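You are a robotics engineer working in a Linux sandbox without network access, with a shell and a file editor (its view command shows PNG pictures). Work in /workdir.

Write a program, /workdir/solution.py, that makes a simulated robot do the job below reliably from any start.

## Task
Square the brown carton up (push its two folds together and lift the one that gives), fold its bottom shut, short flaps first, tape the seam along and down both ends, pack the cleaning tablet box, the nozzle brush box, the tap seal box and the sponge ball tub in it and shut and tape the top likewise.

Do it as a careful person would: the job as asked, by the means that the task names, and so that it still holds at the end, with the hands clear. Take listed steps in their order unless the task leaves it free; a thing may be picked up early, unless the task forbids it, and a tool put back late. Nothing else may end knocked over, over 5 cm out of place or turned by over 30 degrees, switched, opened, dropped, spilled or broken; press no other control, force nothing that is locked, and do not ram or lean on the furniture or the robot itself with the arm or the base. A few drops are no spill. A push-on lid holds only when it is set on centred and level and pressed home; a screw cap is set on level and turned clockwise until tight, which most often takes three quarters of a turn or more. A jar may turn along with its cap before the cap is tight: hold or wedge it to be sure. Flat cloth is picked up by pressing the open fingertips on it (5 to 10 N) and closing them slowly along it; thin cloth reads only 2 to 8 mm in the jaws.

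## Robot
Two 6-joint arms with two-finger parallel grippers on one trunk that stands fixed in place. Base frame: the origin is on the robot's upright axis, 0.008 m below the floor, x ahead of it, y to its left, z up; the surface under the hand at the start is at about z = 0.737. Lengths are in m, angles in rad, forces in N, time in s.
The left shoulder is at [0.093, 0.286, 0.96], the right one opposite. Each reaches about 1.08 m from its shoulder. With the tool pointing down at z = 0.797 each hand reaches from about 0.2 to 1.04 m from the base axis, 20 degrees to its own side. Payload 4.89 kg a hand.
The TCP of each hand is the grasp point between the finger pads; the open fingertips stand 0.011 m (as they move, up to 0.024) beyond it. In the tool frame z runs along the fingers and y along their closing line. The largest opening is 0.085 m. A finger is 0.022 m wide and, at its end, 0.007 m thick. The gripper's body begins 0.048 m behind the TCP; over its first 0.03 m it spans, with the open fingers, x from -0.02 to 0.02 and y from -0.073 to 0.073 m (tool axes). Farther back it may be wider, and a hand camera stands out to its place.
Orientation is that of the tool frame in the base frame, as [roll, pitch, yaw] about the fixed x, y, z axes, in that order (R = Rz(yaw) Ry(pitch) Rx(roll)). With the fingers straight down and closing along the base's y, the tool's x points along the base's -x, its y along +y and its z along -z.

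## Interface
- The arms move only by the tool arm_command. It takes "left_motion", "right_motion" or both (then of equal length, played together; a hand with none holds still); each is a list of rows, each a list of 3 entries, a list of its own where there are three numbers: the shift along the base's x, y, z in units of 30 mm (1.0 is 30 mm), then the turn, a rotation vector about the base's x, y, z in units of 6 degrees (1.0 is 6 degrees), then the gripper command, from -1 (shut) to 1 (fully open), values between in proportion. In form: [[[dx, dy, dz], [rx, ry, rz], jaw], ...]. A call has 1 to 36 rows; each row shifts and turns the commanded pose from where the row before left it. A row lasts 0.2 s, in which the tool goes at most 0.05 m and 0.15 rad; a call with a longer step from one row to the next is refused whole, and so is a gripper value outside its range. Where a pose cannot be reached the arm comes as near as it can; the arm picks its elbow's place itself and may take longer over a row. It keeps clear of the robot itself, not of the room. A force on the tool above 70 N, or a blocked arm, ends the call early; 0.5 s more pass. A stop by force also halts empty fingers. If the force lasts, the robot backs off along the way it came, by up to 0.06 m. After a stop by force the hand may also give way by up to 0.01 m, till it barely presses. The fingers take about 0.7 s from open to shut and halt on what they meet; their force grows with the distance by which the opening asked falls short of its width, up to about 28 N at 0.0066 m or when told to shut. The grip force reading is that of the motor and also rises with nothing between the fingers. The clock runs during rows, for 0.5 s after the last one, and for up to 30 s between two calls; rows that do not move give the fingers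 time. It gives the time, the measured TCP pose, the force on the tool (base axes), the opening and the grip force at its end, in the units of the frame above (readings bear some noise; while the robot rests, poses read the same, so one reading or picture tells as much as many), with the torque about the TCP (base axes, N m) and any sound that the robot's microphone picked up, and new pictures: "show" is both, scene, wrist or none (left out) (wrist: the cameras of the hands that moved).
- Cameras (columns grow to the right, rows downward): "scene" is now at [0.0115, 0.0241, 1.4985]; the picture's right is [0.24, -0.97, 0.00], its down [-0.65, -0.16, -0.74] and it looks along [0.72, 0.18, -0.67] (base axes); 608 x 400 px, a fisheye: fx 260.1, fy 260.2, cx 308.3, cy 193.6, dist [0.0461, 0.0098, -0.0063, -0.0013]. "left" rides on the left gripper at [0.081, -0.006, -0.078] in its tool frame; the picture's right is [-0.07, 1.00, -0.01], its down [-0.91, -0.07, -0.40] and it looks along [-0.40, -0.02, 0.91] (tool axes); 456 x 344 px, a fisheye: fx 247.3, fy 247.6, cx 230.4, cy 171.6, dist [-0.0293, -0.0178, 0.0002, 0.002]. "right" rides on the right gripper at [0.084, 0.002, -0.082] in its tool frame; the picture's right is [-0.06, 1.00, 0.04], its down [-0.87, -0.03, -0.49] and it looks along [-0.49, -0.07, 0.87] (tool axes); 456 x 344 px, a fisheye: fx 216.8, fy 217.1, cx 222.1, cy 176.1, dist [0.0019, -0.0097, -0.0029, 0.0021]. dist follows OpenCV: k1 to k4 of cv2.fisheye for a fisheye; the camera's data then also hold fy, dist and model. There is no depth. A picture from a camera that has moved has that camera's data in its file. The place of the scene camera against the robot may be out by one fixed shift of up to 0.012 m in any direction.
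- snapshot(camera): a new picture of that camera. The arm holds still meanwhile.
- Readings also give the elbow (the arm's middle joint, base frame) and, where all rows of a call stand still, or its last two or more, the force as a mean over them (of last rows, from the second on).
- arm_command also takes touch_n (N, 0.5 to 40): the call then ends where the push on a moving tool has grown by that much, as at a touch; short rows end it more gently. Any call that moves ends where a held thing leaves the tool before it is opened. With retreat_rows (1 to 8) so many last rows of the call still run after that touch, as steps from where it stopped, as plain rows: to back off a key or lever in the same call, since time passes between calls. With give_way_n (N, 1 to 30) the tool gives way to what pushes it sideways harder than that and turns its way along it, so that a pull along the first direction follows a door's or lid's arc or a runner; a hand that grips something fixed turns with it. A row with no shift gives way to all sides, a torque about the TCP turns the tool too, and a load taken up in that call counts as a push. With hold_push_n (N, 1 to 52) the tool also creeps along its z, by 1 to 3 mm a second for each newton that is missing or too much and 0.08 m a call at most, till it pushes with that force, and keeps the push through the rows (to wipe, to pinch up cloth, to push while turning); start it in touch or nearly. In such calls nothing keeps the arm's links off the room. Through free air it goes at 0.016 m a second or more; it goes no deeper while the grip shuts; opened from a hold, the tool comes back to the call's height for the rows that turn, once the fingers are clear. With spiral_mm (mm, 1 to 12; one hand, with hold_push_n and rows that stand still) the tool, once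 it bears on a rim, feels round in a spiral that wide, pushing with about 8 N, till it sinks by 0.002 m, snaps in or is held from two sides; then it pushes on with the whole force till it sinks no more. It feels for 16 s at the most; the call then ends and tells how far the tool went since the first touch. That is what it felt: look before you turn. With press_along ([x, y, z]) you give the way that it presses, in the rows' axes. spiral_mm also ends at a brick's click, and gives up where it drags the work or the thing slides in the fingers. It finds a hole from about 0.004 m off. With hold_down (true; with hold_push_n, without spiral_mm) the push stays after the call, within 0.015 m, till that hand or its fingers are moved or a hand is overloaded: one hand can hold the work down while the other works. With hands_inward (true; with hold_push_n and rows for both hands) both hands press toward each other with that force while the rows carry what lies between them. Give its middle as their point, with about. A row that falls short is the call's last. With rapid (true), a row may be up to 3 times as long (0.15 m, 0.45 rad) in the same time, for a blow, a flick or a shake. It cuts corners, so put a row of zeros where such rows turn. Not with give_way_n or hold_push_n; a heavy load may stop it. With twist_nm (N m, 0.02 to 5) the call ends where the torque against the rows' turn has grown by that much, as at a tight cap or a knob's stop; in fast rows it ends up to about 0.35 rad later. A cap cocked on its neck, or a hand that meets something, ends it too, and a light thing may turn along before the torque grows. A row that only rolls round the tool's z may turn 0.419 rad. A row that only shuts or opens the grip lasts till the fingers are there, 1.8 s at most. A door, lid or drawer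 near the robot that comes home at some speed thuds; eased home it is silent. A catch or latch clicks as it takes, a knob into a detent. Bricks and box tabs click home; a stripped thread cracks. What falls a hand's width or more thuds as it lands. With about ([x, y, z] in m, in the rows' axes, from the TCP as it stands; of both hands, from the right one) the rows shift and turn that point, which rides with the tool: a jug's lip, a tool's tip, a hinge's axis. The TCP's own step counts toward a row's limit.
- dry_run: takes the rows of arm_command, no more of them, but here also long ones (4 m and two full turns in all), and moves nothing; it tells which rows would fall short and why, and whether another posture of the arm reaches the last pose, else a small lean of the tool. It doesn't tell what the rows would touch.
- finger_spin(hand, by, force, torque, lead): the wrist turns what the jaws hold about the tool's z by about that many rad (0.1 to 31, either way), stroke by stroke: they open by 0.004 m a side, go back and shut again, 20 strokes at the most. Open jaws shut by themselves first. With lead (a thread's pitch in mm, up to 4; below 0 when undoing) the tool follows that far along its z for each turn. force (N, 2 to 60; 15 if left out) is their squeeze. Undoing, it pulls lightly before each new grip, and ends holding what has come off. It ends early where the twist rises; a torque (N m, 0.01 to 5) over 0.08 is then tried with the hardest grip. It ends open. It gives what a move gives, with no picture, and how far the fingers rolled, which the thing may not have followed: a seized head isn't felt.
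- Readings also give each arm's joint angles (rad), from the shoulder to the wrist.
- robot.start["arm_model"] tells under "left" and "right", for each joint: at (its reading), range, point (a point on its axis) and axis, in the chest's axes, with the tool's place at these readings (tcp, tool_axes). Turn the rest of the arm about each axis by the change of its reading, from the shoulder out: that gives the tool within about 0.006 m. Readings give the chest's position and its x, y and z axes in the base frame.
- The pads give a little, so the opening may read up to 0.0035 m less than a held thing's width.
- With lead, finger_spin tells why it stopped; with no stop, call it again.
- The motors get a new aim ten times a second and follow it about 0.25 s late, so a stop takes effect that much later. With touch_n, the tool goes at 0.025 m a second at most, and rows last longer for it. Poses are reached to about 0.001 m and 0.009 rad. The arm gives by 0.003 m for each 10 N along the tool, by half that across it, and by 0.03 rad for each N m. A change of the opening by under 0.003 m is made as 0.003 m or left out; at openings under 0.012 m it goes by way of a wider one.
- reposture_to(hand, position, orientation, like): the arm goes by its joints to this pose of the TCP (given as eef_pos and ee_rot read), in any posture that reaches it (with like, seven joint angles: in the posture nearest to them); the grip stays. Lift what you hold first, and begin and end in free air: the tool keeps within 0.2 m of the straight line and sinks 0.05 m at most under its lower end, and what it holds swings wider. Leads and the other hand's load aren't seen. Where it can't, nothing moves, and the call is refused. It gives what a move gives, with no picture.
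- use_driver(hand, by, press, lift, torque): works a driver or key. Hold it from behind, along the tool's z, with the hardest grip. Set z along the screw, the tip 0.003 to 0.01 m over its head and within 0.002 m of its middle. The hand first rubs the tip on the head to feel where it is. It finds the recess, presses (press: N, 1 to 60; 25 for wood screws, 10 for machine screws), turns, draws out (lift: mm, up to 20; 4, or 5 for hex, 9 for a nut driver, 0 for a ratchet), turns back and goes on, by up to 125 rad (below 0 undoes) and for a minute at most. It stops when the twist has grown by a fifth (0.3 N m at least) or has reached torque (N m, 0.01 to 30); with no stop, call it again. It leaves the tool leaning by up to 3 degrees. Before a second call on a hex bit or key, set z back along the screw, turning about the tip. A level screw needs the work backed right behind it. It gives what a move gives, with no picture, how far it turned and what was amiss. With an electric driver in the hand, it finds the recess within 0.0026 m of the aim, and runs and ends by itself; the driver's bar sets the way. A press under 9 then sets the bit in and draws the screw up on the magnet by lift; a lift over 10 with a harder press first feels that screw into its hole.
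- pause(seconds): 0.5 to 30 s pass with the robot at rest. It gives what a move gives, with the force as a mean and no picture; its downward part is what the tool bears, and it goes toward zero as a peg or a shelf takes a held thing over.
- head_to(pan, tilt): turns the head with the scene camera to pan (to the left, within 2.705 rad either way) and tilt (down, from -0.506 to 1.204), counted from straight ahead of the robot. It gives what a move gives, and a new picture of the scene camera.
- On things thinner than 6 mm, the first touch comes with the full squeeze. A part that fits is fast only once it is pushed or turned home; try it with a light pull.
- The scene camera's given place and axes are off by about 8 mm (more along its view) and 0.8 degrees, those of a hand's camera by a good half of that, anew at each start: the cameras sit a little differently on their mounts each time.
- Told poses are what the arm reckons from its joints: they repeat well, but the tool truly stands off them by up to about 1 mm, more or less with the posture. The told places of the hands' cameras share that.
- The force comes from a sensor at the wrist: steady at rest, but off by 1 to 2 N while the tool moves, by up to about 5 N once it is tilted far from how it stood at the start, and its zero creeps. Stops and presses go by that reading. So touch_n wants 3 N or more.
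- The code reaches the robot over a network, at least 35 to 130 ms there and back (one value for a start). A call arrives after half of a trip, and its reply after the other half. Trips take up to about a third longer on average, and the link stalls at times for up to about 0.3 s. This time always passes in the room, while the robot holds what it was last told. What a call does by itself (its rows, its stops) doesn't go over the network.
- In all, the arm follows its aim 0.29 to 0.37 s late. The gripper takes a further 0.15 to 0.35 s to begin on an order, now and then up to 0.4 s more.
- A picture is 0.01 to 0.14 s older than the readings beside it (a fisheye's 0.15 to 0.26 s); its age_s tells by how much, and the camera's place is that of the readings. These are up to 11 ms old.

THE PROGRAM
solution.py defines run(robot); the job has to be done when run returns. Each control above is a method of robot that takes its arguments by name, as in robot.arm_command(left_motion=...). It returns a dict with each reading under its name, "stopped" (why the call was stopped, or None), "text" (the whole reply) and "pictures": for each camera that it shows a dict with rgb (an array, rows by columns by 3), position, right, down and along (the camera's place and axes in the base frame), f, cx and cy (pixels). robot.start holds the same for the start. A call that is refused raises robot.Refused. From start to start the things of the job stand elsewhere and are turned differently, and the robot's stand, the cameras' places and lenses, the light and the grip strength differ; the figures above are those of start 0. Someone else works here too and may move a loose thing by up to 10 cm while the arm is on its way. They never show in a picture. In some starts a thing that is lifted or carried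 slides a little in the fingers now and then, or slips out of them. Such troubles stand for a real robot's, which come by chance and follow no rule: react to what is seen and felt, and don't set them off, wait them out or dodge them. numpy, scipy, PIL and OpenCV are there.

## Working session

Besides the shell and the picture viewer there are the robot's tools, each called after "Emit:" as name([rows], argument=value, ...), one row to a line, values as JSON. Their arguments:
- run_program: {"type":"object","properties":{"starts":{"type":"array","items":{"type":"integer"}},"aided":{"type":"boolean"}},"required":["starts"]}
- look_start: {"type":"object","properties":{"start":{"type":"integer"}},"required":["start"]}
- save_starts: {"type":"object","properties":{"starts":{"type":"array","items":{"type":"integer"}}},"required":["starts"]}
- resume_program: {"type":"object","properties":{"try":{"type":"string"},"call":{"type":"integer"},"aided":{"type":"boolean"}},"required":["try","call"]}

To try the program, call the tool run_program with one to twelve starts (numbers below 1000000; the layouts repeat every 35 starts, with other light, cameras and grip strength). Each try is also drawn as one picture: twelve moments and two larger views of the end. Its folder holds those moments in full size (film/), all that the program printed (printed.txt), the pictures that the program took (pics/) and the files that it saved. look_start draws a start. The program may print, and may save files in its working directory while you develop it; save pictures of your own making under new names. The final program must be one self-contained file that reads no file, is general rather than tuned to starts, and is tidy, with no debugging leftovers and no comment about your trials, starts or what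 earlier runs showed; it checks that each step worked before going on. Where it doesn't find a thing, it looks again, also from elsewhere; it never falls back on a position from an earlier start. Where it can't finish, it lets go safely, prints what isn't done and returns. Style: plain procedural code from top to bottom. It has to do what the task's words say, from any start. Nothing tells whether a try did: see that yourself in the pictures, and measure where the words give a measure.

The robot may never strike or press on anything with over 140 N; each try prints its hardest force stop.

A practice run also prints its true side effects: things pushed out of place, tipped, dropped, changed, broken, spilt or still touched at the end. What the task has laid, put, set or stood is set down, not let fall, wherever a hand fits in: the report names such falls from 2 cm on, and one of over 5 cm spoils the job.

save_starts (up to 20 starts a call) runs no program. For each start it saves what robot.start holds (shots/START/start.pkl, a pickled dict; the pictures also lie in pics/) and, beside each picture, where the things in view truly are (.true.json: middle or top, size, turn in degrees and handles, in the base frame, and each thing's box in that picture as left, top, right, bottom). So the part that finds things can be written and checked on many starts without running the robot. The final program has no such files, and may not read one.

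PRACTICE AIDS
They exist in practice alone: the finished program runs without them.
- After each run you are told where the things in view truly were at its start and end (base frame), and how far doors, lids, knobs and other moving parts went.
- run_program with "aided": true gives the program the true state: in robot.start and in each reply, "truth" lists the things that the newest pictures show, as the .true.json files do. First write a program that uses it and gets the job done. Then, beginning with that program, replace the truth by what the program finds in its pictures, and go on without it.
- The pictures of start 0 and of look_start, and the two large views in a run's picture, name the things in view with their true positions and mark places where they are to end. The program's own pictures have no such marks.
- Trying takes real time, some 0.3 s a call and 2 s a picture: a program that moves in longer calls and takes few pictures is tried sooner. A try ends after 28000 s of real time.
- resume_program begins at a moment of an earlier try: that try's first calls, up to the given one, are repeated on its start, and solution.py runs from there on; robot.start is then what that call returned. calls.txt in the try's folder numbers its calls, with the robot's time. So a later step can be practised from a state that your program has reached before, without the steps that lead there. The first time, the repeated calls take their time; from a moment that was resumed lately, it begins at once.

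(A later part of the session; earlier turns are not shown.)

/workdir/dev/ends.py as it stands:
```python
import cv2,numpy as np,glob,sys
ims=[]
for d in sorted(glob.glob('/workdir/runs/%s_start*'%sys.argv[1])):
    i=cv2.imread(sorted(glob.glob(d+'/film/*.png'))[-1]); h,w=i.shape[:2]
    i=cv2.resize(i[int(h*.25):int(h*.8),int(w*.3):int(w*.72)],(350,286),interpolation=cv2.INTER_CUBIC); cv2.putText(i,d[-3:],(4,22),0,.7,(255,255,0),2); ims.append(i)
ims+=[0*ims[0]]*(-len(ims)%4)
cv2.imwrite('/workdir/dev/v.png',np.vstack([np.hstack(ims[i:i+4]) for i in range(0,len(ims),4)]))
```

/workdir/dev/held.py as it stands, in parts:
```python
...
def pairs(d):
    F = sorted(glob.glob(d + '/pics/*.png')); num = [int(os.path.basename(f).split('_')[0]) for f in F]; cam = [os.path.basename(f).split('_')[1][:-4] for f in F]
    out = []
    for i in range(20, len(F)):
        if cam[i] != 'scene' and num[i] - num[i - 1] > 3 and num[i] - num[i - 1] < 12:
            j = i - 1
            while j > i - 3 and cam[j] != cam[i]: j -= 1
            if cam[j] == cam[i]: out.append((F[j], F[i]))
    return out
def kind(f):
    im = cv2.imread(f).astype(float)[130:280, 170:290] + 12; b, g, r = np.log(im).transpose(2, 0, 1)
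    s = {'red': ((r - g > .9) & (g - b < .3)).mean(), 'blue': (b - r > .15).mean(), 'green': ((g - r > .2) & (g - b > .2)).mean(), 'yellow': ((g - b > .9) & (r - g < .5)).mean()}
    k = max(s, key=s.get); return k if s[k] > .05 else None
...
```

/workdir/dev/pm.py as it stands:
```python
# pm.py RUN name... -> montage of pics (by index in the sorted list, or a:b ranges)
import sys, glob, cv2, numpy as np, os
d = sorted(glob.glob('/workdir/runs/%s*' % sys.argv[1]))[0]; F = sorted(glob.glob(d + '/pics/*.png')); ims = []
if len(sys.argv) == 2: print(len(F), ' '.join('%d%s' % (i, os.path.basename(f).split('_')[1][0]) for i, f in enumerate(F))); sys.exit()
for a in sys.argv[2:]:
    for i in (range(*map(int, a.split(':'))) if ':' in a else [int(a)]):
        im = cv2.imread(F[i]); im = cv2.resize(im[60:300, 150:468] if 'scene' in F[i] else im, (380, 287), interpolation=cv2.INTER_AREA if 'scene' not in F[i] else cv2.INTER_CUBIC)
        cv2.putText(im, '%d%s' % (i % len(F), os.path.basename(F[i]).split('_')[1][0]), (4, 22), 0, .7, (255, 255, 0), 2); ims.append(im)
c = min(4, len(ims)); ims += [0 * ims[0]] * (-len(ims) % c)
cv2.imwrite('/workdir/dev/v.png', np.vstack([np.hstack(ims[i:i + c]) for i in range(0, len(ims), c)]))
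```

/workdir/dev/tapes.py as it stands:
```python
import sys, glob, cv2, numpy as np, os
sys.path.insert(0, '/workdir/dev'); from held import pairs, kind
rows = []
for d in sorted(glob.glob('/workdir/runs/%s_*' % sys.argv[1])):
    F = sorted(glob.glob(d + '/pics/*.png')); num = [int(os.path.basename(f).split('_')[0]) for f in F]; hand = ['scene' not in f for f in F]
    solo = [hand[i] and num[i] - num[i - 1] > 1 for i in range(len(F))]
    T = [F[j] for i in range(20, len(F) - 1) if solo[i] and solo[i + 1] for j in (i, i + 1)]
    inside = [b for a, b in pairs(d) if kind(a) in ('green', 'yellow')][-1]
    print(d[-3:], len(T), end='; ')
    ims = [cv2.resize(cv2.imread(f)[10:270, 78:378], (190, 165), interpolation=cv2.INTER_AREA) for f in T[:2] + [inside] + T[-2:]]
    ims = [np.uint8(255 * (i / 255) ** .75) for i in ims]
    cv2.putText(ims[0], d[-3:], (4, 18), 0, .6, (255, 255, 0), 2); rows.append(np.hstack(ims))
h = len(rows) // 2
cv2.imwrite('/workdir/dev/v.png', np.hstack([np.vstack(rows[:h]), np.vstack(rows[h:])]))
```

View /workdir/dev/v.png

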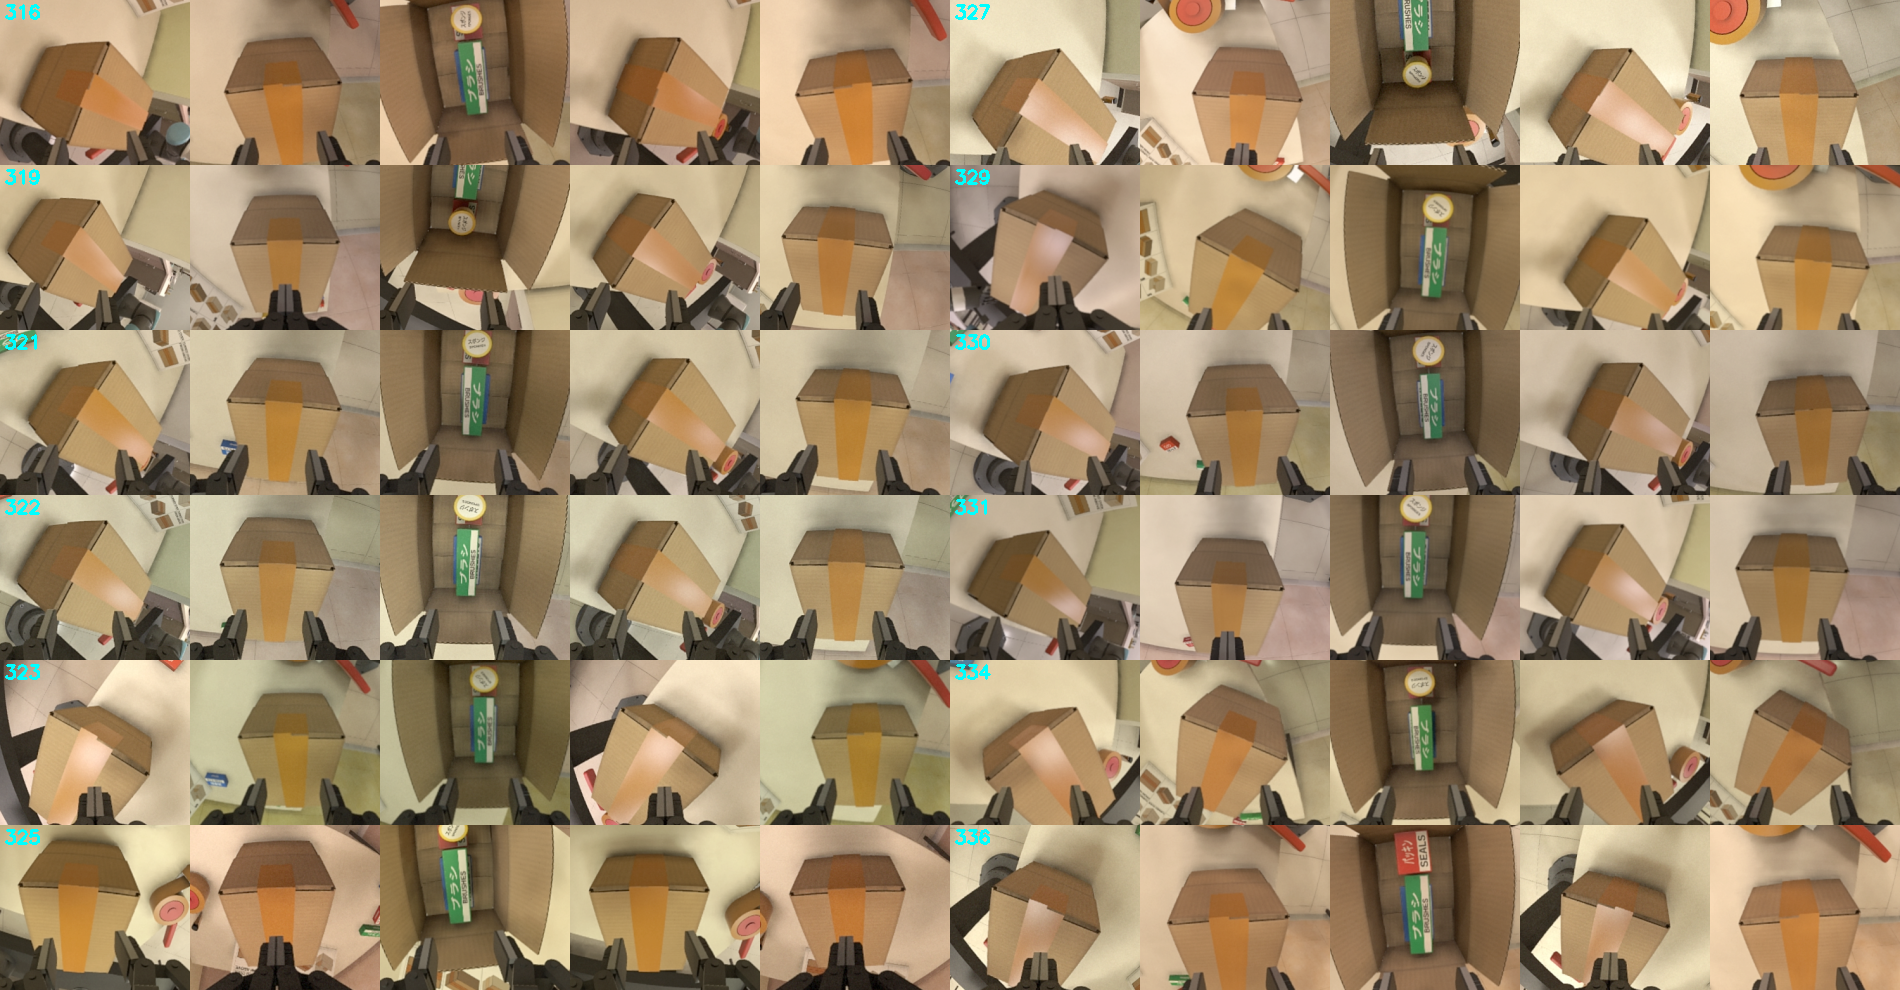

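```bash
cd /workdir && export OMP_NUM_THREADS=1 && python3 - <<'E'
import sys, glob, cv2, numpy as np
sys.path.insert(0, 'dev'); from held import pairs, kind
d = 'runs/110_start336'; P = pairs(d); k = [i for i, (a, b) in enumerate(P) if kind(a) == 'green'][-1]
cv2.imwrite('dev/v.png', np.hstack([cv2.imread(f) for f in P[k + 1]]))
E
grep -n '#' solution.py | grep -v -- '-----' | cut -c1-150; grep -n 'print(\|open(\|import ' solution.py
```

```text
14:FINGERTIPS = np.array([0.011, 0.007])  # Half the width and half the thickness of the shut fingers' end.
16:# What the program knows as it goes: the robot, its last readings and aims, and the things found.
100:# The right arm is the mirror image of the left one, so both are worked out as a left arm.
294:# Table frame: the origin is the near right corner of its top, x runs to the back and y to the left.
295:# Carton frame: the origin is its middle, x runs to the fold that gives, y to the top flaps and z to the back wall.
296:# Lid frame: the origin is the middle of the standing carton's upper end, x runs along its length and z up.
297:# Gun frame: the origin is its middle, x runs to the nose and z along the roll's axle.
298:# A thing's model is an array of blocks, and a block is the 4x4 map of the cube from -1 to 1.
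421:# How many balls there are, counted from the shoulder, and how many the hand adds.
759:SCAN = 60  # So many pixels to each side of a model's edge are searched.
851:# Red over green and green over blue, as logarithms and against the table top.
1561:# How a folding hand leans along x and along y, at first and at last, and where its camera is.
1565:SET = 0.58  # The share of a bend that a crease keeps.
1705:HEEL = 44  # With the hand tilted this far, the handle bears on the palm and the gun cannot sag in the jaws.
1929:# The open hand only fits in along the carton's middle, so the goods go in two stacks.
1930:# The long brush box juts out toward the other stack, so it waits for the lower goods of both.
1:import math
2:from contextlib import contextmanager
4:import cv2
5:import numpy as np
6:from scipy.ndimage import distance_transform_edt
7:from scipy.spatial.transform import Rotation
2065:            print(f"Trouble while {what}: {trouble}")
2076:        print("Not done: " + ", ".join(dict(waiting)))
2078:        print("The carton is packed and taped.")
```

View /workdir/dev/v.png

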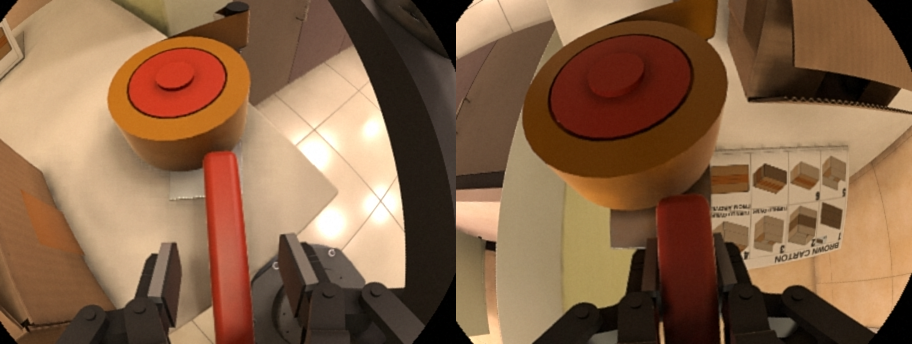

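Emit:
run_program(starts=[324,326,332,335,338,339,340,343,345,346,347,348], aided=false)

```text
start 324: the program ran to its end; ended at 1510 s after 584 calls; force stops 0; side effects: none; picture: runs/111_start324/film.png
truly, at the start (base frame, m): brown carton middle [0.636, 0.016, 0.739], turned -134.0 degrees; cleaning tablet box middle [0.792, 0.214, 0.754], turned -130.0 degrees; brown carton inside top [0.604, 0.047, 0.816], turned -134.0 degrees; nozzle brush box middle [0.845, 0.083, 0.751], turned -58.0 degrees; tap seal box middle [0.925, 0.187, 0.751], turned -139.0 degrees; sponge ball tub middle [0.743, 0.3, 0.756], turned 48.0 degrees; brown carton back top flap middle [0.597, -0.154, 0.748], turned to 0.0 degrees (shut 90.0, open 0.0); brown carton back wall middle [0.532, -0.092, 0.748], turned to 178.0 degrees (shut 90.0, open 0.0); brown carton front top flap middle [0.7, -0.045, 0.739], turned to 0.0 degrees (shut 90.0, open 0.0); brown carton left top flap middle [0.722, -0.017, 0.745], turned to 0.0 degrees (shut 90.0, open 0.0); brown carton left wall middle [0.66, 0.042, 0.745], turned to 2.0 degrees (shut 90.0, open 0.0); carton leaflet middle [0.889, -0.308, 0.87], turned -135.0 degrees; brown carton back bottom flap middle [0.468, -0.031, 0.748], turned to 0.0 degrees (shut 90.0, open 0.0); brown carton right bottom flap middle [0.447, -0.059, 0.742], turned to -0.0 degrees (shut 90.0, open 0.0); red tape gun middle [0.4, -0.286, 0.766], turned 9.0 degrees; brown carton front bottom flap middle [0.572, 0.077, 0.739], turned to 0.0 degrees (shut 90.0, open 0.0)
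truly, at the end (base frame, m): 
truly, parts that move: brown carton back top flap turns from 90 (shut) to 0 (open) degrees: 0 at the start, -38.9 to 91.7 on the way, 90.3 at the end; brown carton back wall turns from 90 (shut) to 0 (open) degrees: 178 at the start, 45 to 178 on the way, 90.1 at the end; brown carton front top flap turns from 90 (shut) to 0 (open) degrees: 0 at the start, -41.8 to 90.3 on the way, 90.3 at the end; brown carton left top flap turns from 90 (shut) to 0 (open) degrees: 0 at the start, 0 to 112.2 on the way, 90 at the end; brown carton left wall turns from 90 (shut) to 0 (open) degrees: 2 at the start, 2 to 135 on the way, 89.9 at the end; brown carton back bottom flap turns from 90 (shut) to 0 (open) degrees: 0 at the start, -2.1 to 90.4 on the way, 90 at the end; brown carton right bottom flap turns from 90 (shut) to 0 (open) degrees: -0 at the start, -0 to 148 on the way, 89.7 at the end; brown carton front bottom flap turns from 90 (shut) to 0 (open) degrees: 0 at the start, 0 to 90.3 on the way, 90 at the end
Trouble while packing the goods: a move was cut short: stopped in row 4 (left hand): the held thing left the tool; the commanded pose is now the measured one
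Trouble while packing the goods: a move was cut short: stopped in row 5 (left hand): the held thing left the tool; the commanded pose is now the measured one
Trouble while packing the goods: a move was cut short: stopped in row 9 (left hand): the held thing left the tool; the commanded pose is now the measured one
The carton is packed and taped.

start 326: the program ran to its end; ended at 1413 s after 518 calls; force stops 0; side effects: none; picture: runs/111_start326/film.png
truly, at the start (base frame, m): cleaning tablet box middle [0.903, 0.098, 0.738], turned 63.0 degrees; brown carton inside top [0.736, -0.106, 0.801], turned -163.0 degrees; nozzle brush box middle [0.866, -0.037, 0.735], turned -81.0 degrees; tap seal box middle [0.792, 0.067, 0.735], turned -161.0 degrees; sponge ball tub middle [0.964, -0.162, 0.741], turned 85.0 degrees; brown carton right bottom flap middle [0.548, -0.123, 0.727], turned to -0.0 degrees (shut 90.0, open 0.0); brown carton right wall middle [0.573, -0.204, 0.727], turned to 2.0 degrees (shut 90.0, open 0.0); red tape gun middle [0.455, -0.377, 0.752], turned -33.0 degrees; brown carton back wall middle [0.607, -0.193, 0.734], turned to 178.0 degrees (shut 90.0, open 0.0); brown carton back bottom flap middle [0.58, -0.108, 0.734], turned to 0.0 degrees (shut 90.0, open 0.0); brown carton back top flap middle [0.634, -0.278, 0.734], turned to 0.0 degrees (shut 90.0, open 0.0); brown carton front bottom flap middle [0.723, -0.063, 0.725], turned to 0.0 degrees (shut 90.0, open 0.0); brown carton front top flap middle [0.777, -0.233, 0.725], turned to 0.0 degrees (shut 90.0, open 0.0); brown carton left bottom flap middle [0.758, -0.057, 0.731], turned to 0.0 degrees (shut 90.0, open 0.0); brown carton left wall middle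 [0.783, -0.138, 0.731], turned to 2.0 degrees (shut 90.0, open 0.0)
truly, at the end (base frame, m): brown carton middle [0.73, -0.175, 0.775], turned -143.0 degrees
truly, parts that move: brown carton right bottom flap turns from 90 (shut) to 0 (open) degrees: -0 at the start, -0 to 149.7 on the way, 89.7 at the end; brown carton right wall turns from 90 (shut) to 0 (open) degrees: 2 at the start, 2 to 134.9 on the way, 89.9 at the end; brown carton back wall turns from 90 (shut) to 0 (open) degrees: 178 at the start, 45.1 to 178 on the way, 90.1 at the end; brown carton back bottom flap turns from 90 (shut) to 0 (open) degrees: 0 at the start, -2.3 to 90.3 on the way, 90 at the end; brown carton back top flap turns from 90 (shut) to 0 (open) degrees: 0 at the start, -40.2 to 91.9 on the way, 90.3 at the end; brown carton front bottom flap turns from 90 (shut) to 0 (open) degrees: 0 at the start, 0 to 90.3 on the way, 90 at the end; brown carton front top flap turns from 90 (shut) to 0 (open) degrees: 0 at the start, -42.1 to 90.3 on the way, 90.3 at the end; brown carton left bottom flap turns from 90 (shut) to 0 (open) degrees: 0 at the start, 0 to 146.5 on the way, 89.7 at the end
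The carton is packed and taped.

start 332: the program ran to its end; ended at 1424 s after 549 calls; force stops 0; side effects: none; picture: runs/111_start332/film.png
truly, at the start (base frame, m): brown carton middle [0.674, -0.139, 0.73], turned -64.0 degrees; cleaning tablet box middle [0.776, 0.07, 0.745], turned 36.0 degrees; brown carton inside top [0.634, -0.158, 0.807], turned -64.0 degrees; nozzle brush box middle [0.852, -0.055, 0.742], turned 92.0 degrees; tap seal box middle [0.927, 0.072, 0.742], turned -96.0 degrees; sponge ball tub middle [0.96, -0.012, 0.746], turned -84.0 degrees; red tape gun middle [0.456, -0.294, 0.757], turned -93.0 degrees; brown carton left bottom flap middle [0.582, -0.144, 0.736], turned to 0.0 degrees (shut 90.0, open 0.0); brown carton front bottom flap middle [0.594, -0.178, 0.73], turned to 0.0 degrees (shut 90.0, open 0.0); brown carton back bottom flap middle [0.66, -0.312, 0.739], turned to 0.0 degrees (shut 90.0, open 0.0); brown carton left wall middle [0.658, -0.107, 0.736], turned to 2.0 degrees (shut 90.0, open 0.0); brown carton left top flap middle [0.734, -0.07, 0.736], turned to 0.0 degrees (shut 90.0, open 0.0); brown carton back wall middle [0.74, -0.273, 0.739], turned to 178.0 degrees (shut 90.0, open 0.0)
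truly, at the end (base frame, m): brown carton middle [0.767, -0.149, 0.781], turned -139.0 degrees
truly, parts that move: brown carton left bottom flap turns from 90 (shut) to 0 (open) degrees: 0 at the start, 0 to 146.1 on the way, 89.7 at the end; brown carton front bottom flap turns from 90 (shut) to 0 (open) degrees: 0 at the start, 0 to 90.3 on the way, 90 at the end; brown carton back bottom flap turns from 90 (shut) to 0 (open) degrees: 0 at the start, -1.9 to 90.3 on the way, 90 at the end; brown carton left wall turns from 90 (shut) to 0 (open) degrees: 2 at the start, 2 to 135 on the way, 90.2 at the end; brown carton left top flap turns from 90 (shut) to 0 (open) degrees: 0 at the start, 0 to 113.8 on the way, 90 at the end; brown carton back wall turns from 90 (shut) to 0 (open) degrees: 178 at the start, 45 to 178 on the way, 89.8 at the end; brown carton front top flap turns from 90 (shut) to 0 (open) degrees: 0 at the start, -41.6 to 90.3 on the way, 90.3 at the end; brown carton back top flap turns from 90 (shut) to 0 (open) degrees: 0 at the start, -41.2 to 91 on the way, 90.3 at the end
The carton is packed and taped.

start 335: the program ran to its end; ended at 1454 s after 559 calls; force stops 0; side effects: none; picture: runs/111_start335/film.png
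truly, at the start (base frame, m): cleaning tablet box middle [0.881, -0.156, 0.741], turned -123.0 degrees; brown carton inside top [0.583, -0.052, 0.804], turned -131.0 degrees; nozzle brush box middle [0.819, 0.012, 0.738], turned -54.0 degrees; tap seal box middle [0.917, 0.136, 0.738], turned -63.0 degrees; sponge ball tub middle [0.956, 0.02, 0.743], turned 44.0 degrees; brown carton back wall middle [0.518, -0.194, 0.736], turned to 178.0 degrees (shut 90.0, open 0.0); brown carton back top flap middle [0.584, -0.253, 0.736], turned to 0.0 degrees (shut 90.0, open 0.0); red tape gun middle [0.477, -0.411, 0.754], turned -35.0 degrees; brown carton left bottom flap middle [0.576, 0.001, 0.733], turned to 0.0 degrees (shut 90.0, open 0.0); brown carton back bottom flap middle [0.451, -0.136, 0.736], turned to 0.0 degrees (shut 90.0, open 0.0); brown carton front bottom flap middle [0.55, -0.023, 0.727], turned to 0.0 degrees (shut 90.0, open 0.0); brown carton left wall middle [0.64, -0.055, 0.733], turned to 2.0 degrees (shut 90.0, open 0.0); brown carton front top flap middle [0.683, -0.14, 0.727], turned to 0.0 degrees (shut 90.0, open 0.0); brown carton left top flap middle [0.704, -0.111, 0.733], turned to 0.0 degrees (shut 90.0, open 0.0)
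truly, at the end (base frame, m): brown carton middle [0.722, -0.19, 0.778], turned -145.0 degrees
truly, parts that move: brown carton back wall turns from 90 (shut) to 0 (open) degrees: 178 at the start, 45 to 178 on the way, 89.7 at the end; brown carton back top flap turns from 90 (shut) to 0 (open) degrees: 0 at the start, -40.6 to 91.9 on the way, 90.3 at the end; brown carton left bottom flap turns from 90 (shut) to 0 (open) degrees: 0 at the start, 0 to 148 on the way, 89.7 at the end; brown carton back bottom flap turns from 90 (shut) to 0 (open) degrees: 0 at the start, -1.8 to 90.3 on the way, 90 at the end; brown carton front bottom flap turns from 90 (shut) to 0 (open) degrees: 0 at the start, 0 to 90.3 on the way, 90 at the end; brown carton left wall turns from 90 (shut) to 0 (open) degrees: 2 at the start, 2 to 135 on the way, 90.3 at the end; brown carton front top flap turns from 90 (shut) to 0 (open) degrees: 0 at the start, -42.8 to 90.3 on the way, 90.3 at the end; brown carton left top flap turns from 90 (shut) to 0 (open) degrees: 0 at the start, 0 to 117.5 on the way, 90 at the end
The carton is packed and taped.

start 338: the program ran to its end; ended at 1546 s after 585 calls; force stops 0; side effects: none; picture: runs/111_start338/film.png
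truly, at the start (base frame, m): cleaning tablet box middle [0.989, -0.002, 0.738], turned -75.0 degrees; brown carton inside top [0.705, -0.045, 0.801], turned -126.0 degrees; nozzle brush box middle [0.864, 0.095, 0.735], turned 175.0 degrees; tap seal box middle [0.746, 0.158, 0.735], turned -99.0 degrees; sponge ball tub middle [0.916, 0.178, 0.742], turned -109.0 degrees; brown carton back top flap middle [0.723, -0.244, 0.734], turned to 0.0 degrees (shut 90.0, open 0.0); brown carton back wall middle [0.652, -0.192, 0.734], turned to 178.0 degrees (shut 90.0, open 0.0); red tape gun middle [0.536, -0.363, 0.752], turned -51.0 degrees; brown carton back bottom flap middle [0.58, -0.139, 0.734], turned to 0.0 degrees (shut 90.0, open 0.0); brown carton front top flap middle [0.812, -0.124, 0.724], turned to 0.0 degrees (shut 90.0, open 0.0); brown carton left top flap middle [0.83, -0.093, 0.731], turned to 0.0 degrees (shut 90.0, open 0.0); brown carton left wall middle [0.761, -0.043, 0.731], turned to 2.0 degrees (shut 90.0, open 0.0); brown carton front bottom flap middle [0.669, -0.018, 0.724], turned to 0.0 degrees (shut 90.0, open 0.0); carton leaflet middle [0.987, -0.371, 0.855], turned -127.0 degrees; brown carton left bottom flap middle [0.693, 0.008, 0.731], turned to 0.0 degrees (shut 90.0, open 0.0)
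truly, at the end (base frame, m): brown carton middle [0.738, -0.121, 0.775], turned -146.0 degrees; red tape gun middle [0.538, -0.361, 0.752], turned -51.0 degrees
truly, parts that move: brown carton back top flap turns from 90 (shut) to 0 (open) degrees: 0 at the start, -36.4 to 91.4 on the way, 90.3 at the end; brown carton back wall turns from 90 (shut) to 0 (open) degrees: 178 at the start, 45.1 to 178 on the way, 90.9 at the end; brown carton back bottom flap turns from 90 (shut) to 0 (open) degrees: 0 at the start, -1.9 to 90.4 on the way, 90 at the end; brown carton front top flap turns from 90 (shut) to 0 (open) degrees: 0 at the start, -45.6 to 90.3 on the way, 90.3 at the end; brown carton left top flap turns from 90 (shut) to 0 (open) degrees: 0 at the start, 0 to 115.3 on the way, 90 at the end; brown carton left wall turns from 90 (shut) to 0 (open) degrees: 2 at the start, 2 to 134.9 on the way, 89.1 at the end; brown carton front bottom flap turns from 90 (shut) to 0 (open) degrees: 0 at the start, 0 to 90.4 on the way, 90 at the end; brown carton left bottom flap turns from 90 (shut) to 0 (open) degrees: 0 at the start, 0 to 150.1 on the way, 89.7 at the end
Trouble while packing the goods: a move was cut short: stopped in row 5 (left hand): the held thing left the tool; the commanded pose is now the measured one
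Trouble while packing the goods: a move was cut short: stopped in row 11 (left hand): the held thing left the tool; the commanded pose is now the measured one
The carton is packed and taped.

start 339: the program ran to its end; ended at 1522 s after 529 calls; force stops 0; side effects: none; picture: runs/111_start339/film.png
truly, at the start (base frame, m): cleaning tablet box middle [0.763, 0.258, 0.75], turned 81.0 degrees; brown carton inside top [0.661, 0.12, 0.811], turned -133.0 degrees; nozzle brush box middle [0.877, 0.16, 0.746], turned -41.0 degrees; tap seal box middle [0.969, 0.215, 0.746], turned -133.0 degrees; sponge ball tub middle [0.887, 0.228, 0.75], turned 61.0 degrees; brown carton back wall middle [0.591, -0.02, 0.743], turned to 178.0 degrees (shut 90.0, open 0.0); brown carton back top flap middle [0.655, -0.081, 0.743], turned to 0.0 degrees (shut 90.0, open 0.0); brown carton back bottom flap middle [0.526, 0.041, 0.743], turned to 0.0 degrees (shut 90.0, open 0.0); brown carton right bottom flap middle [0.505, 0.012, 0.737], turned to -0.0 degrees (shut 90.0, open 0.0); red tape gun middle [0.477, -0.25, 0.761], turned 11.0 degrees; brown carton left bottom flap middle [0.656, 0.173, 0.741], turned to 0.0 degrees (shut 90.0, open 0.0); brown carton front bottom flap middle [0.629, 0.15, 0.734], turned to 0.0 degrees (shut 90.0, open 0.0); brown carton front top flap middle [0.758, 0.028, 0.734], turned to 0.0 degrees (shut 90.0, open 0.0); brown carton left wall middle [0.718, 0.115, 0.741], turned to 2.0 degrees (shut 90.0, open 0.0); brown carton left top flap middle [0.779, 0.056, 0.741], turned to 0.0 degrees (shut 90.0, open 0.0)
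truly, at the end (base frame, m): brown carton middle [0.726, -0.02, 0.785], turned -133.0 degrees; red tape gun middle [0.478, -0.251, 0.761], turned 12.0 degrees; brown carton right wall middle [0.593, -0.048, 0.785], turned to 89.6 degrees (shut 90.0, open 0.0); brown carton right top flap middle [0.62, -0.021, 0.832], turned to 90.0 degrees (shut 90.0, open 0.0); brown carton front top flap middle [0.699, 0.007, 0.835], turned to 90.3 degrees (shut 90.0, open 0.0); brown carton back top flap middle [0.642, 0.059, 0.835], turned to 90.3 degrees (shut 90.0, open 0.0); brown carton back wall middle [0.614, 0.085, 0.785], turned to 90.4 degrees (shut 90.0, open 0.0); brown carton back bottom flap middle [0.642, 0.059, 0.734], turned to 90.0 degrees (shut 90.0, open 0.0)
truly, parts that move: brown carton back wall turns from 90 (shut) to 0 (open) degrees: 178 at the start, 45.4 to 178 on the way, 90.4 at the end; brown carton back top flap turns from 90 (shut) to 0 (open) degrees: 0 at the start, -40 to 91.7 on the way, 90.3 at the end; brown carton back bottom flap turns from 90 (shut) to 0 (open) degrees: 0 at the start, -2.3 to 90.3 on the way, 90 at the end; brown carton right bottom flap turns from 90 (shut) to 0 (open) degrees: -0 at the start, -0 to 148.3 on the way, 89.7 at the end; brown carton left bottom flap turns from 90 (shut) to 0 (open) degrees: 0 at the start, 0 to 150.1 on the way, 89.7 at the end; brown carton front bottom flap turns from 90 (shut) to 0 (open) degrees: 0 at the start, 0 to 90.3 on the way, 90 at the end; brown carton front top flap turns from 90 (shut) to 0 (open) degrees: 0 at the start, -41.5 to 90.3 on the way, 90.3 at the end; brown carton left wall turns from 90 (shut) to 0 (open) degrees: 2 at the start, 2 to 134.6 on the way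, 89.6 at the end
The carton is packed and taped.

start 340: the program ran to its end; ended at 1464 s after 557 calls; force stops 0; side effects: none; picture: runs/111_start340/film.png
truly, at the start (base frame, m): cleaning tablet box middle [0.783, 0.129, 0.744], turned 50.0 degrees; brown carton inside top [0.687, -0.034, 0.807], turned -143.0 degrees; nozzle brush box middle [0.936, -0.098, 0.741], turned 50.0 degrees; tap seal box middle [0.987, 0.017, 0.741], turned -72.0 degrees; sponge ball tub middle [0.845, 0.064, 0.746], turned -176.0 degrees; red tape gun middle [0.408, -0.338, 0.757], turned -54.0 degrees; brown carton back bottom flap middle [0.54, -0.088, 0.739], turned to 0.0 degrees (shut 90.0, open 0.0); brown carton back wall middle [0.593, -0.159, 0.739], turned to 178.0 degrees (shut 90.0, open 0.0); brown carton left bottom flap middle [0.691, 0.019, 0.737], turned to 0.0 degrees (shut 90.0, open 0.0); brown carton front bottom flap middle [0.661, 0.002, 0.73], turned to 0.0 degrees (shut 90.0, open 0.0); brown carton back top flap middle [0.646, -0.23, 0.739], turned to 0.0 degrees (shut 90.0, open 0.0); brown carton left wall middle [0.742, -0.049, 0.737], turned to 2.0 degrees (shut 90.0, open 0.0)
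truly, at the end (base frame, m): brown carton middle [0.608, -0.057, 0.781], turned 40.0 degrees; brown carton left top flap middle [0.601, -0.163, 0.827], turned to 90.0 degrees (shut 90.0, open 0.0)
truly, parts that move: brown carton back bottom flap turns from 90 (shut) to 0 (open) degrees: 0 at the start, -2 to 90.4 on the way, 90 at the end; brown carton back wall turns from 90 (shut) to 0 (open) degrees: 178 at the start, 45 to 178 on the way, 90.2 at the end; brown carton left bottom flap turns from 90 (shut) to 0 (open) degrees: 0 at the start, 0 to 149.9 on the way, 89.7 at the end; brown carton front bottom flap turns from 90 (shut) to 0 (open) degrees: 0 at the start, 0 to 90.4 on the way, 90 at the end; brown carton back top flap turns from 90 (shut) to 0 (open) degrees: 0 at the start, -40.9 to 90.3 on the way, 90.3 at the end; brown carton left wall turns from 90 (shut) to 0 (open) degrees: 2 at the start, 2 to 135 on the way, 89.8 at the end; brown carton front top flap turns from 90 (shut) to 0 (open) degrees: 0 at the start, -41.4 to 91.8 on the way, 90.3 at the end; brown carton left top flap turns from 90 (shut) to 0 (open) degrees: 0 at the start, 0 to 113.8 on the way, 90 at the end
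Trouble while packing the goods: a move was cut short: stopped in row 10 (left hand): the held thing left the tool; the commanded pose is now the measured one
The carton is packed and taped.

start 343: the program ran to its end; ended at 1569 s after 566 calls; force stops 0; side effects: none; picture: runs/111_start343/film.png
truly, at the start (base frame, m): cleaning tablet box middle [0.749, 0.173, 0.747], turned 161.0 degrees; brown carton inside top [0.683, 0.03, 0.81], turned -132.0 degrees; nozzle brush box middle [0.936, 0.008, 0.744], turned -9.0 degrees; tap seal box middle [0.837, 0.293, 0.744], turned 173.0 degrees; sponge ball tub middle [0.877, 0.122, 0.749], turned -28.0 degrees; brown carton back top flap middle [0.681, -0.17, 0.743], turned to 0.0 degrees (shut 90.0, open 0.0); brown carton back wall middle [0.615, -0.111, 0.743], turned to 178.0 degrees (shut 90.0, open 0.0); red tape gun middle [0.483, -0.264, 0.761], turned -17.0 degrees; brown carton back bottom flap middle [0.549, -0.051, 0.743], turned to 0.0 degrees (shut 90.0, open 0.0); brown carton right bottom flap middle [0.529, -0.08, 0.736], turned to -0.0 degrees (shut 90.0, open 0.0); brown carton front top flap middle [0.782, -0.059, 0.733], turned to 0.0 degrees (shut 90.0, open 0.0); brown carton left top flap middle [0.802, -0.03, 0.74], turned to 0.0 degrees (shut 90.0, open 0.0); brown carton left wall middle [0.739, 0.027, 0.74], turned to 2.0 degrees (shut 90.0, open 0.0); brown carton front bottom flap middle [0.65, 0.06, 0.733], turned to 0.0 degrees (shut 90.0, open 0.0); brown carton left bottom flap middle [0.676, 0.083, 0.74], turned to 0.0 degrees (shut 90.0, open 0.0); carton leaflet middle [0.971, -0.261, 0.864], turned -137.0 degrees
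truly, at the end (base frame, m): brown carton middle [0.623, 0.065, 0.784], turned 46.0 degrees
truly, parts that move: brown carton back top flap turns from 90 (shut) to 0 (open) degrees: 0 at the start, -43.8 to 90.3 on the way, 90.3 at the end; brown carton back wall turns from 90 (shut) to 0 (open) degrees: 178 at the start, 45 to 178 on the way, 89.4 at the end; brown carton back bottom flap turns from 90 (shut) to 0 (open) degrees: 0 at the start, -1.8 to 90.3 on the way, 90 at the end; brown carton right bottom flap turns from 90 (shut) to 0 (open) degrees: -0 at the start, -0 to 147.8 on the way, 89.7 at the end; brown carton front top flap turns from 90 (shut) to 0 (open) degrees: 0 at the start, -38.4 to 91 on the way, 90.3 at the end; brown carton left top flap turns from 90 (shut) to 0 (open) degrees: 0 at the start, 0 to 115.7 on the way, 90 at the end; brown carton left wall turns from 90 (shut) to 0 (open) degrees: 2 at the start, 2 to 135 on the way, 90.6 at the end; brown carton front bottom flap turns from 90 (shut) to 0 (open) degrees: 0 at the start, 0 to 90.3 on the way, 90 at the end
The carton is packed and taped.

start 345: the program ran to its end; ended at 1428 s after 538 calls; force stops 0; side effects: none; picture: runs/111_start345/film.png
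truly, at the start (base frame, m): cleaning tablet box middle [0.741, 0.151, 0.749], turned -52.0 degrees; brown carton inside top [0.668, 0.016, 0.812], turned -129.0 degrees; nozzle brush box middle [0.892, 0.01, 0.746], turned 123.0 degrees; tap seal box middle [0.891, 0.204, 0.746], turned -111.0 degrees; sponge ball tub middle [0.97, 0.173, 0.751], turned 56.0 degrees; brown carton back wall middle [0.608, -0.129, 0.744], turned to 178.0 degrees (shut 90.0, open 0.0); brown carton back bottom flap middle [0.539, -0.073, 0.744], turned to 0.0 degrees (shut 90.0, open 0.0); brown carton back top flap middle [0.677, -0.185, 0.744], turned to 0.0 degrees (shut 90.0, open 0.0); red tape gun middle [0.488, -0.347, 0.762], turned 20.0 degrees; brown carton left bottom flap middle [0.659, 0.068, 0.742], turned to 0.0 degrees (shut 90.0, open 0.0); brown carton front bottom flap middle [0.634, 0.044, 0.735], turned to 0.0 degrees (shut 90.0, open 0.0); brown carton left wall middle [0.725, 0.015, 0.742], turned to 2.0 degrees (shut 90.0, open 0.0); brown carton front top flap middle [0.771, -0.068, 0.735], turned to 0.0 degrees (shut 90.0, open 0.0); brown carton left top flap middle [0.791, -0.039, 0.742], turned to 0.0 degrees (shut 90.0, open 0.0)
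truly, at the end (base frame, m): 
truly, parts that move: brown carton back wall turns from 90 (shut) to 0 (open) degrees: 178 at the start, 45.1 to 178 on the way, 89.5 at the end; brown carton back bottom flap turns from 90 (shut) to 0 (open) degrees: 0 at the start, -1.9 to 90.3 on the way, 90 at the end; brown carton back top flap turns from 90 (shut) to 0 (open) degrees: 0 at the start, -38 to 90.7 on the way, 90.3 at the end; brown carton left bottom flap turns from 90 (shut) to 0 (open) degrees: 0 at the start, 0 to 148.7 on the way, 89.7 at the end; brown carton front bottom flap turns from 90 (shut) to 0 (open) degrees: 0 at the start, 0 to 90.3 on the way, 90 at the end; brown carton left wall turns from 90 (shut) to 0 (open) degrees: 2 at the start, 2 to 134.9 on the way, 90.5 at the end; brown carton front top flap turns from 90 (shut) to 0 (open) degrees: 0 at the start, -43.9 to 90.3 on the way, 90.3 at the end; brown carton left top flap turns from 90 (shut) to 0 (open) degrees: 0 at the start, 0 to 117.6 on the way, 90 at the end
The carton is packed and taped.

start 346: the program ran to its end; ended at 1428 s after 518 calls; force stops 0; side effects: none; picture: runs/111_start346/film.png
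truly, at the start (base frame, m): brown carton middle [0.633, -0.018, 0.733], turned -113.0 degrees; cleaning tablet box middle [0.732, 0.163, 0.748], turned -46.0 degrees; brown carton inside top [0.592, -0.001, 0.81], turned -113.0 degrees; nozzle brush box middle [0.905, -0.088, 0.745], turned -114.0 degrees; tap seal box middle [0.846, 0.083, 0.745], turned 66.0 degrees; sponge ball tub middle [0.84, 0.22, 0.75], turned 165.0 degrees; brown carton back wall middle [0.573, -0.156, 0.742], turned to 178.0 degrees (shut 90.0, open 0.0); brown carton back top flap middle [0.655, -0.191, 0.742], turned to 0.0 degrees (shut 90.0, open 0.0); brown carton back bottom flap middle [0.492, -0.121, 0.742], turned to 0.0 degrees (shut 90.0, open 0.0); red tape gun middle [0.497, -0.314, 0.76], turned -41.0 degrees; brown carton front top flap middle [0.714, -0.053, 0.733], turned to 0.0 degrees (shut 90.0, open 0.0); brown carton left wall middle [0.646, 0.014, 0.739], turned to 2.0 degrees (shut 90.0, open 0.0); brown carton left top flap middle [0.724, -0.02, 0.739], turned to 0.0 degrees (shut 90.0, open 0.0); brown carton front bottom flap middle [0.551, 0.017, 0.733], turned to 0.0 degrees (shut 90.0, open 0.0); brown carton left bottom flap middle [0.568, 0.047, 0.739], turned to 0.0 degrees (shut 90.0, open 0.0); carton leaflet middle [0.932, -0.353, 0.864], turned -151.0 degrees
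truly, at the end (base frame, m): brown carton middle [0.715, -0.083, 0.784], turned -142.0 degrees; red tape gun middle [0.499, -0.314, 0.76], turned -40.0 degrees; brown carton right wall middle [0.58, -0.092, 0.784], turned to 89.8 degrees (shut 90.0, open 0.0); brown carton front top flap middle [0.692, -0.053, 0.834], turned to 90.3 degrees (shut 90.0, open 0.0); brown carton back top flap middle [0.643, 0.008, 0.834], turned to 90.3 degrees (shut 90.0, open 0.0); brown carton back wall middle [0.62, 0.037, 0.784], turned to 90.2 degrees (shut 90.0, open 0.0); brown carton left top flap middle [0.725, 0.023, 0.83], turned to 90.0 degrees (shut 90.0, open 0.0)
truly, parts that move: brown carton back wall turns from 90 (shut) to 0 (open) degrees: 178 at the start, 45 to 178 on the way, 90.2 at the end; brown carton back top flap turns from 90 (shut) to 0 (open) degrees: 0 at the start, -37.4 to 91.3 on the way, 90.3 at the end; brown carton back bottom flap turns from 90 (shut) to 0 (open) degrees: 0 at the start, -1.8 to 90.3 on the way, 90 at the end; brown carton front top flap turns from 90 (shut) to 0 (open) degrees: 0 at the start, -43.7 to 90.3 on the way, 90.3 at the end; brown carton left wall turns from 90 (shut) to 0 (open) degrees: 2 at the start, 2 to 135 on the way, 89.8 at the end; brown carton left top flap turns from 90 (shut) to 0 (open) degrees: 0 at the start, 0 to 113.4 on the way, 90 at the end; brown carton front bottom flap turns from 90 (shut) to 0 (open) degrees: 0 at the start, 0 to 90.4 on the way, 90 at the end; brown carton left bottom flap turns from 90 (shut) to 0 (open) degrees: 0 at the start, 0 to 148.7 on the way, 89.7 at the end
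The carton is packed and taped.

start 347: the program ran to its end; ended at 1571 s after 562 calls; force stops 0; side effects: none; picture: runs/111_start347/film.png
truly, at the start (base frame, m): cleaning tablet box middle [0.88, 0.238, 0.751], turned -85.0 degrees; brown carton inside top [0.698, 0.077, 0.814], turned -143.0 degrees; nozzle brush box middle [0.948, 0.044, 0.748], turned -85.0 degrees; tap seal box middle [1.006, 0.132, 0.748], turned -156.0 degrees; sponge ball tub middle [0.856, 0.12, 0.752], turned 16.0 degrees; brown carton back top flap middle [0.657, -0.12, 0.746], turned to 0.0 degrees (shut 90.0, open 0.0); red tape gun middle [0.475, -0.269, 0.764], turned -6.0 degrees; brown carton back wall middle [0.604, -0.048, 0.746], turned to 178.0 degrees (shut 90.0, open 0.0); brown carton right bottom flap middle [0.525, -0.001, 0.74], turned to -0.0 degrees (shut 90.0, open 0.0); brown carton back bottom flap middle [0.551, 0.023, 0.746], turned to 0.0 degrees (shut 90.0, open 0.0); brown carton front top flap middle [0.777, -0.03, 0.737], turned to 0.0 degrees (shut 90.0, open 0.0); brown carton left top flap middle [0.803, -0.006, 0.744], turned to 0.0 degrees (shut 90.0, open 0.0); brown carton left wall middle [0.752, 0.062, 0.744], turned to 2.0 degrees (shut 90.0, open 0.0); carton leaflet middle [0.967, -0.317, 0.868], turned -143.0 degrees; brown carton front bottom flap middle [0.671, 0.112, 0.737], turned to 0.0 degrees (shut 90.0, open 0.0); brown carton left bottom flap middle [0.702, 0.13, 0.744], turned to 0.0 degrees (shut 90.0, open 0.0)
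truly, at the end (base frame, m): brown carton middle [0.747, -0.076, 0.788], turned -138.0 degrees
truly, parts that move: brown carton back top flap turns from 90 (shut) to 0 (open) degrees: 0 at the start, -39.3 to 91.3 on the way, 90.3 at the end; brown carton back wall turns from 90 (shut) to 0 (open) degrees: 178 at the start, 45 to 178 on the way, 89.4 at the end; brown carton right bottom flap turns from 90 (shut) to 0 (open) degrees: -0 at the start, -0 to 148.2 on the way, 89.7 at the end; brown carton back bottom flap turns from 90 (shut) to 0 (open) degrees: 0 at the start, -2.2 to 90.3 on the way, 90 at the end; brown carton front top flap turns from 90 (shut) to 0 (open) degrees: 0 at the start, -41.5 to 90.3 on the way, 90.3 at the end; brown carton left top flap turns from 90 (shut) to 0 (open) degrees: 0 at the start, 0 to 117.4 on the way, 90 at the end; brown carton left wall turns from 90 (shut) to 0 (open) degrees: 2 at the start, 2 to 135 on the way, 90.6 at the end; brown carton front bottom flap turns from 90 (shut) to 0 (open) degrees: 0 at the start, 0 to 90.3 on the way, 90 at the end
Trouble while packing the goods: the sponge ball tub has moved
The carton is packed and taped.

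start 348: the program ran to its end; ended at 1608 s after 578 calls; force stops 0; side effects: none; picture: runs/111_start348/film.png
truly, at the start (base frame, m): cleaning tablet box middle [0.806, 0.284, 0.738], turned 50.0 degrees; brown carton inside top [0.67, 0.084, 0.801], turned 180.0 degrees; nozzle brush box middle [0.92, 0.187, 0.735], turned 131.0 degrees; tap seal box middle [0.674, 0.333, 0.735], turned -86.0 degrees; sponge ball tub middle [0.729, 0.19, 0.74], turned -44.0 degrees; brown carton back top flap middle [0.52, -0.049, 0.734], turned to 0.0 degrees (shut 90.0, open 0.0); brown carton front top flap middle [0.67, -0.049, 0.725], turned to 0.0 degrees (shut 90.0, open 0.0); brown carton back wall middle [0.52, 0.04, 0.734], turned to 178.0 degrees (shut 90.0, open 0.0); red tape gun middle [0.378, -0.204, 0.752], turned -5.0 degrees; brown carton left top flap middle [0.705, -0.046, 0.731], turned to 0.0 degrees (shut 90.0, open 0.0); brown carton left wall middle [0.705, 0.039, 0.731], turned to 2.0 degrees (shut 90.0, open 0.0); carton leaflet middle [0.798, -0.235, 0.856], turned -131.0 degrees; brown carton back bottom flap middle [0.52, 0.128, 0.734], turned to 0.0 degrees (shut 90.0, open 0.0); brown carton right bottom flap middle [0.485, 0.125, 0.727], turned to -0.0 degrees (shut 90.0, open 0.0); brown carton front bottom flap middle [0.67, 0.128, 0.725], turned to 0.0 degrees (shut 90.0, open 0.0); brown carton left bottom flap middle [0.705, 0.124, 0.731], turned to 0.0 degrees (shut 90.0, open 0.0)
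truly, at the end (base frame, m): brown carton middle [0.646, 0.001, 0.775], turned -130.0 degrees
truly, parts that move: brown carton back top flap turns from 90 (shut) to 0 (open) degrees: 0 at the start, -40.5 to 91.5 on the way, 90.3 at the end; brown carton front top flap turns from 90 (shut) to 0 (open) degrees: 0 at the start, -42 to 90.3 on the way, 90.3 at the end; brown carton back wall turns from 90 (shut) to 0 (open) degrees: 178 at the start, 45 to 178 on the way, 89.1 at the end; brown carton left top flap turns from 90 (shut) to 0 (open) degrees: 0 at the start, 0 to 118.7 on the way, 90 at the end; brown carton left wall turns from 90 (shut) to 0 (open) degrees: 2 at the start, 2 to 135 on the way, 90.9 at the end; brown carton back bottom flap turns from 90 (shut) to 0 (open) degrees: 0 at the start, -2 to 90.4 on the way, 90 at the end; brown carton right bottom flap turns from 90 (shut) to 0 (open) degrees: -0 at the start, -0 to 148.5 on the way, 89.7 at the end; brown carton front bottom flap turns from 90 (shut) to 0 (open) degrees: 0 at the start, 0 to 90.4 on the way, 90.1 at the end
Trouble while packing the goods: a move was cut short: stopped in row 3 (right hand): the held thing left the tool; the commanded pose is now the measured one
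The carton is packed and taped.
```

```bash
cd /workdir && export OMP_NUM_THREADS=1 && python3 - <<'E'
import sys, glob, cv2, numpy as np, os
sys.path.insert(0, 'dev'); from held import pairs, kind
d = 'runs/110_start336'; P = pairs(d); k = [b for a, b in P if kind(a) == 'green'][-1]; F = sorted(glob.glob(d + '/pics/*.png')); i = F.index(k)
os.system('python3 dev/pm.py 110_start336 %d:%d; cp dev/v.png dev/v3.png' % (i + 1, i + 13))
E
python3 dev/ends.py 111 && cp dev/v.png dev/v2.png && sed -i 's/num\[i\] - num\[i - 1\] < 12/num[i] - num[i - 1] < 14/' dev/held.py && python3 dev/tapes.py 111; cmp solution.py dev/solution_D.py && echo same; grep -c "left the tool" runs/11[01]_*/printed.txt | grep -v ':0'; grep -c "has moved" runs/11[01]_*/printed.txt | grep -v ':0'
```

```text
324 4; 326 4; 332 4; 335 4; 338 4; 339 4; 340 4; 343 4; 345 4; 346 4; 347 4; 348 4; same
runs/110_start325/printed.txt:1
runs/110_start331/printed.txt:1
runs/110_start334/printed.txt:1
runs/111_start324/printed.txt:3
runs/111_start338/printed.txt:2
runs/111_start340/printed.txt:1
runs/111_start348/printed.txt:1
runs/110_start323/printed.txt:1
runs/110_start325/printed.txt:1
runs/111_start347/printed.txt:1
```

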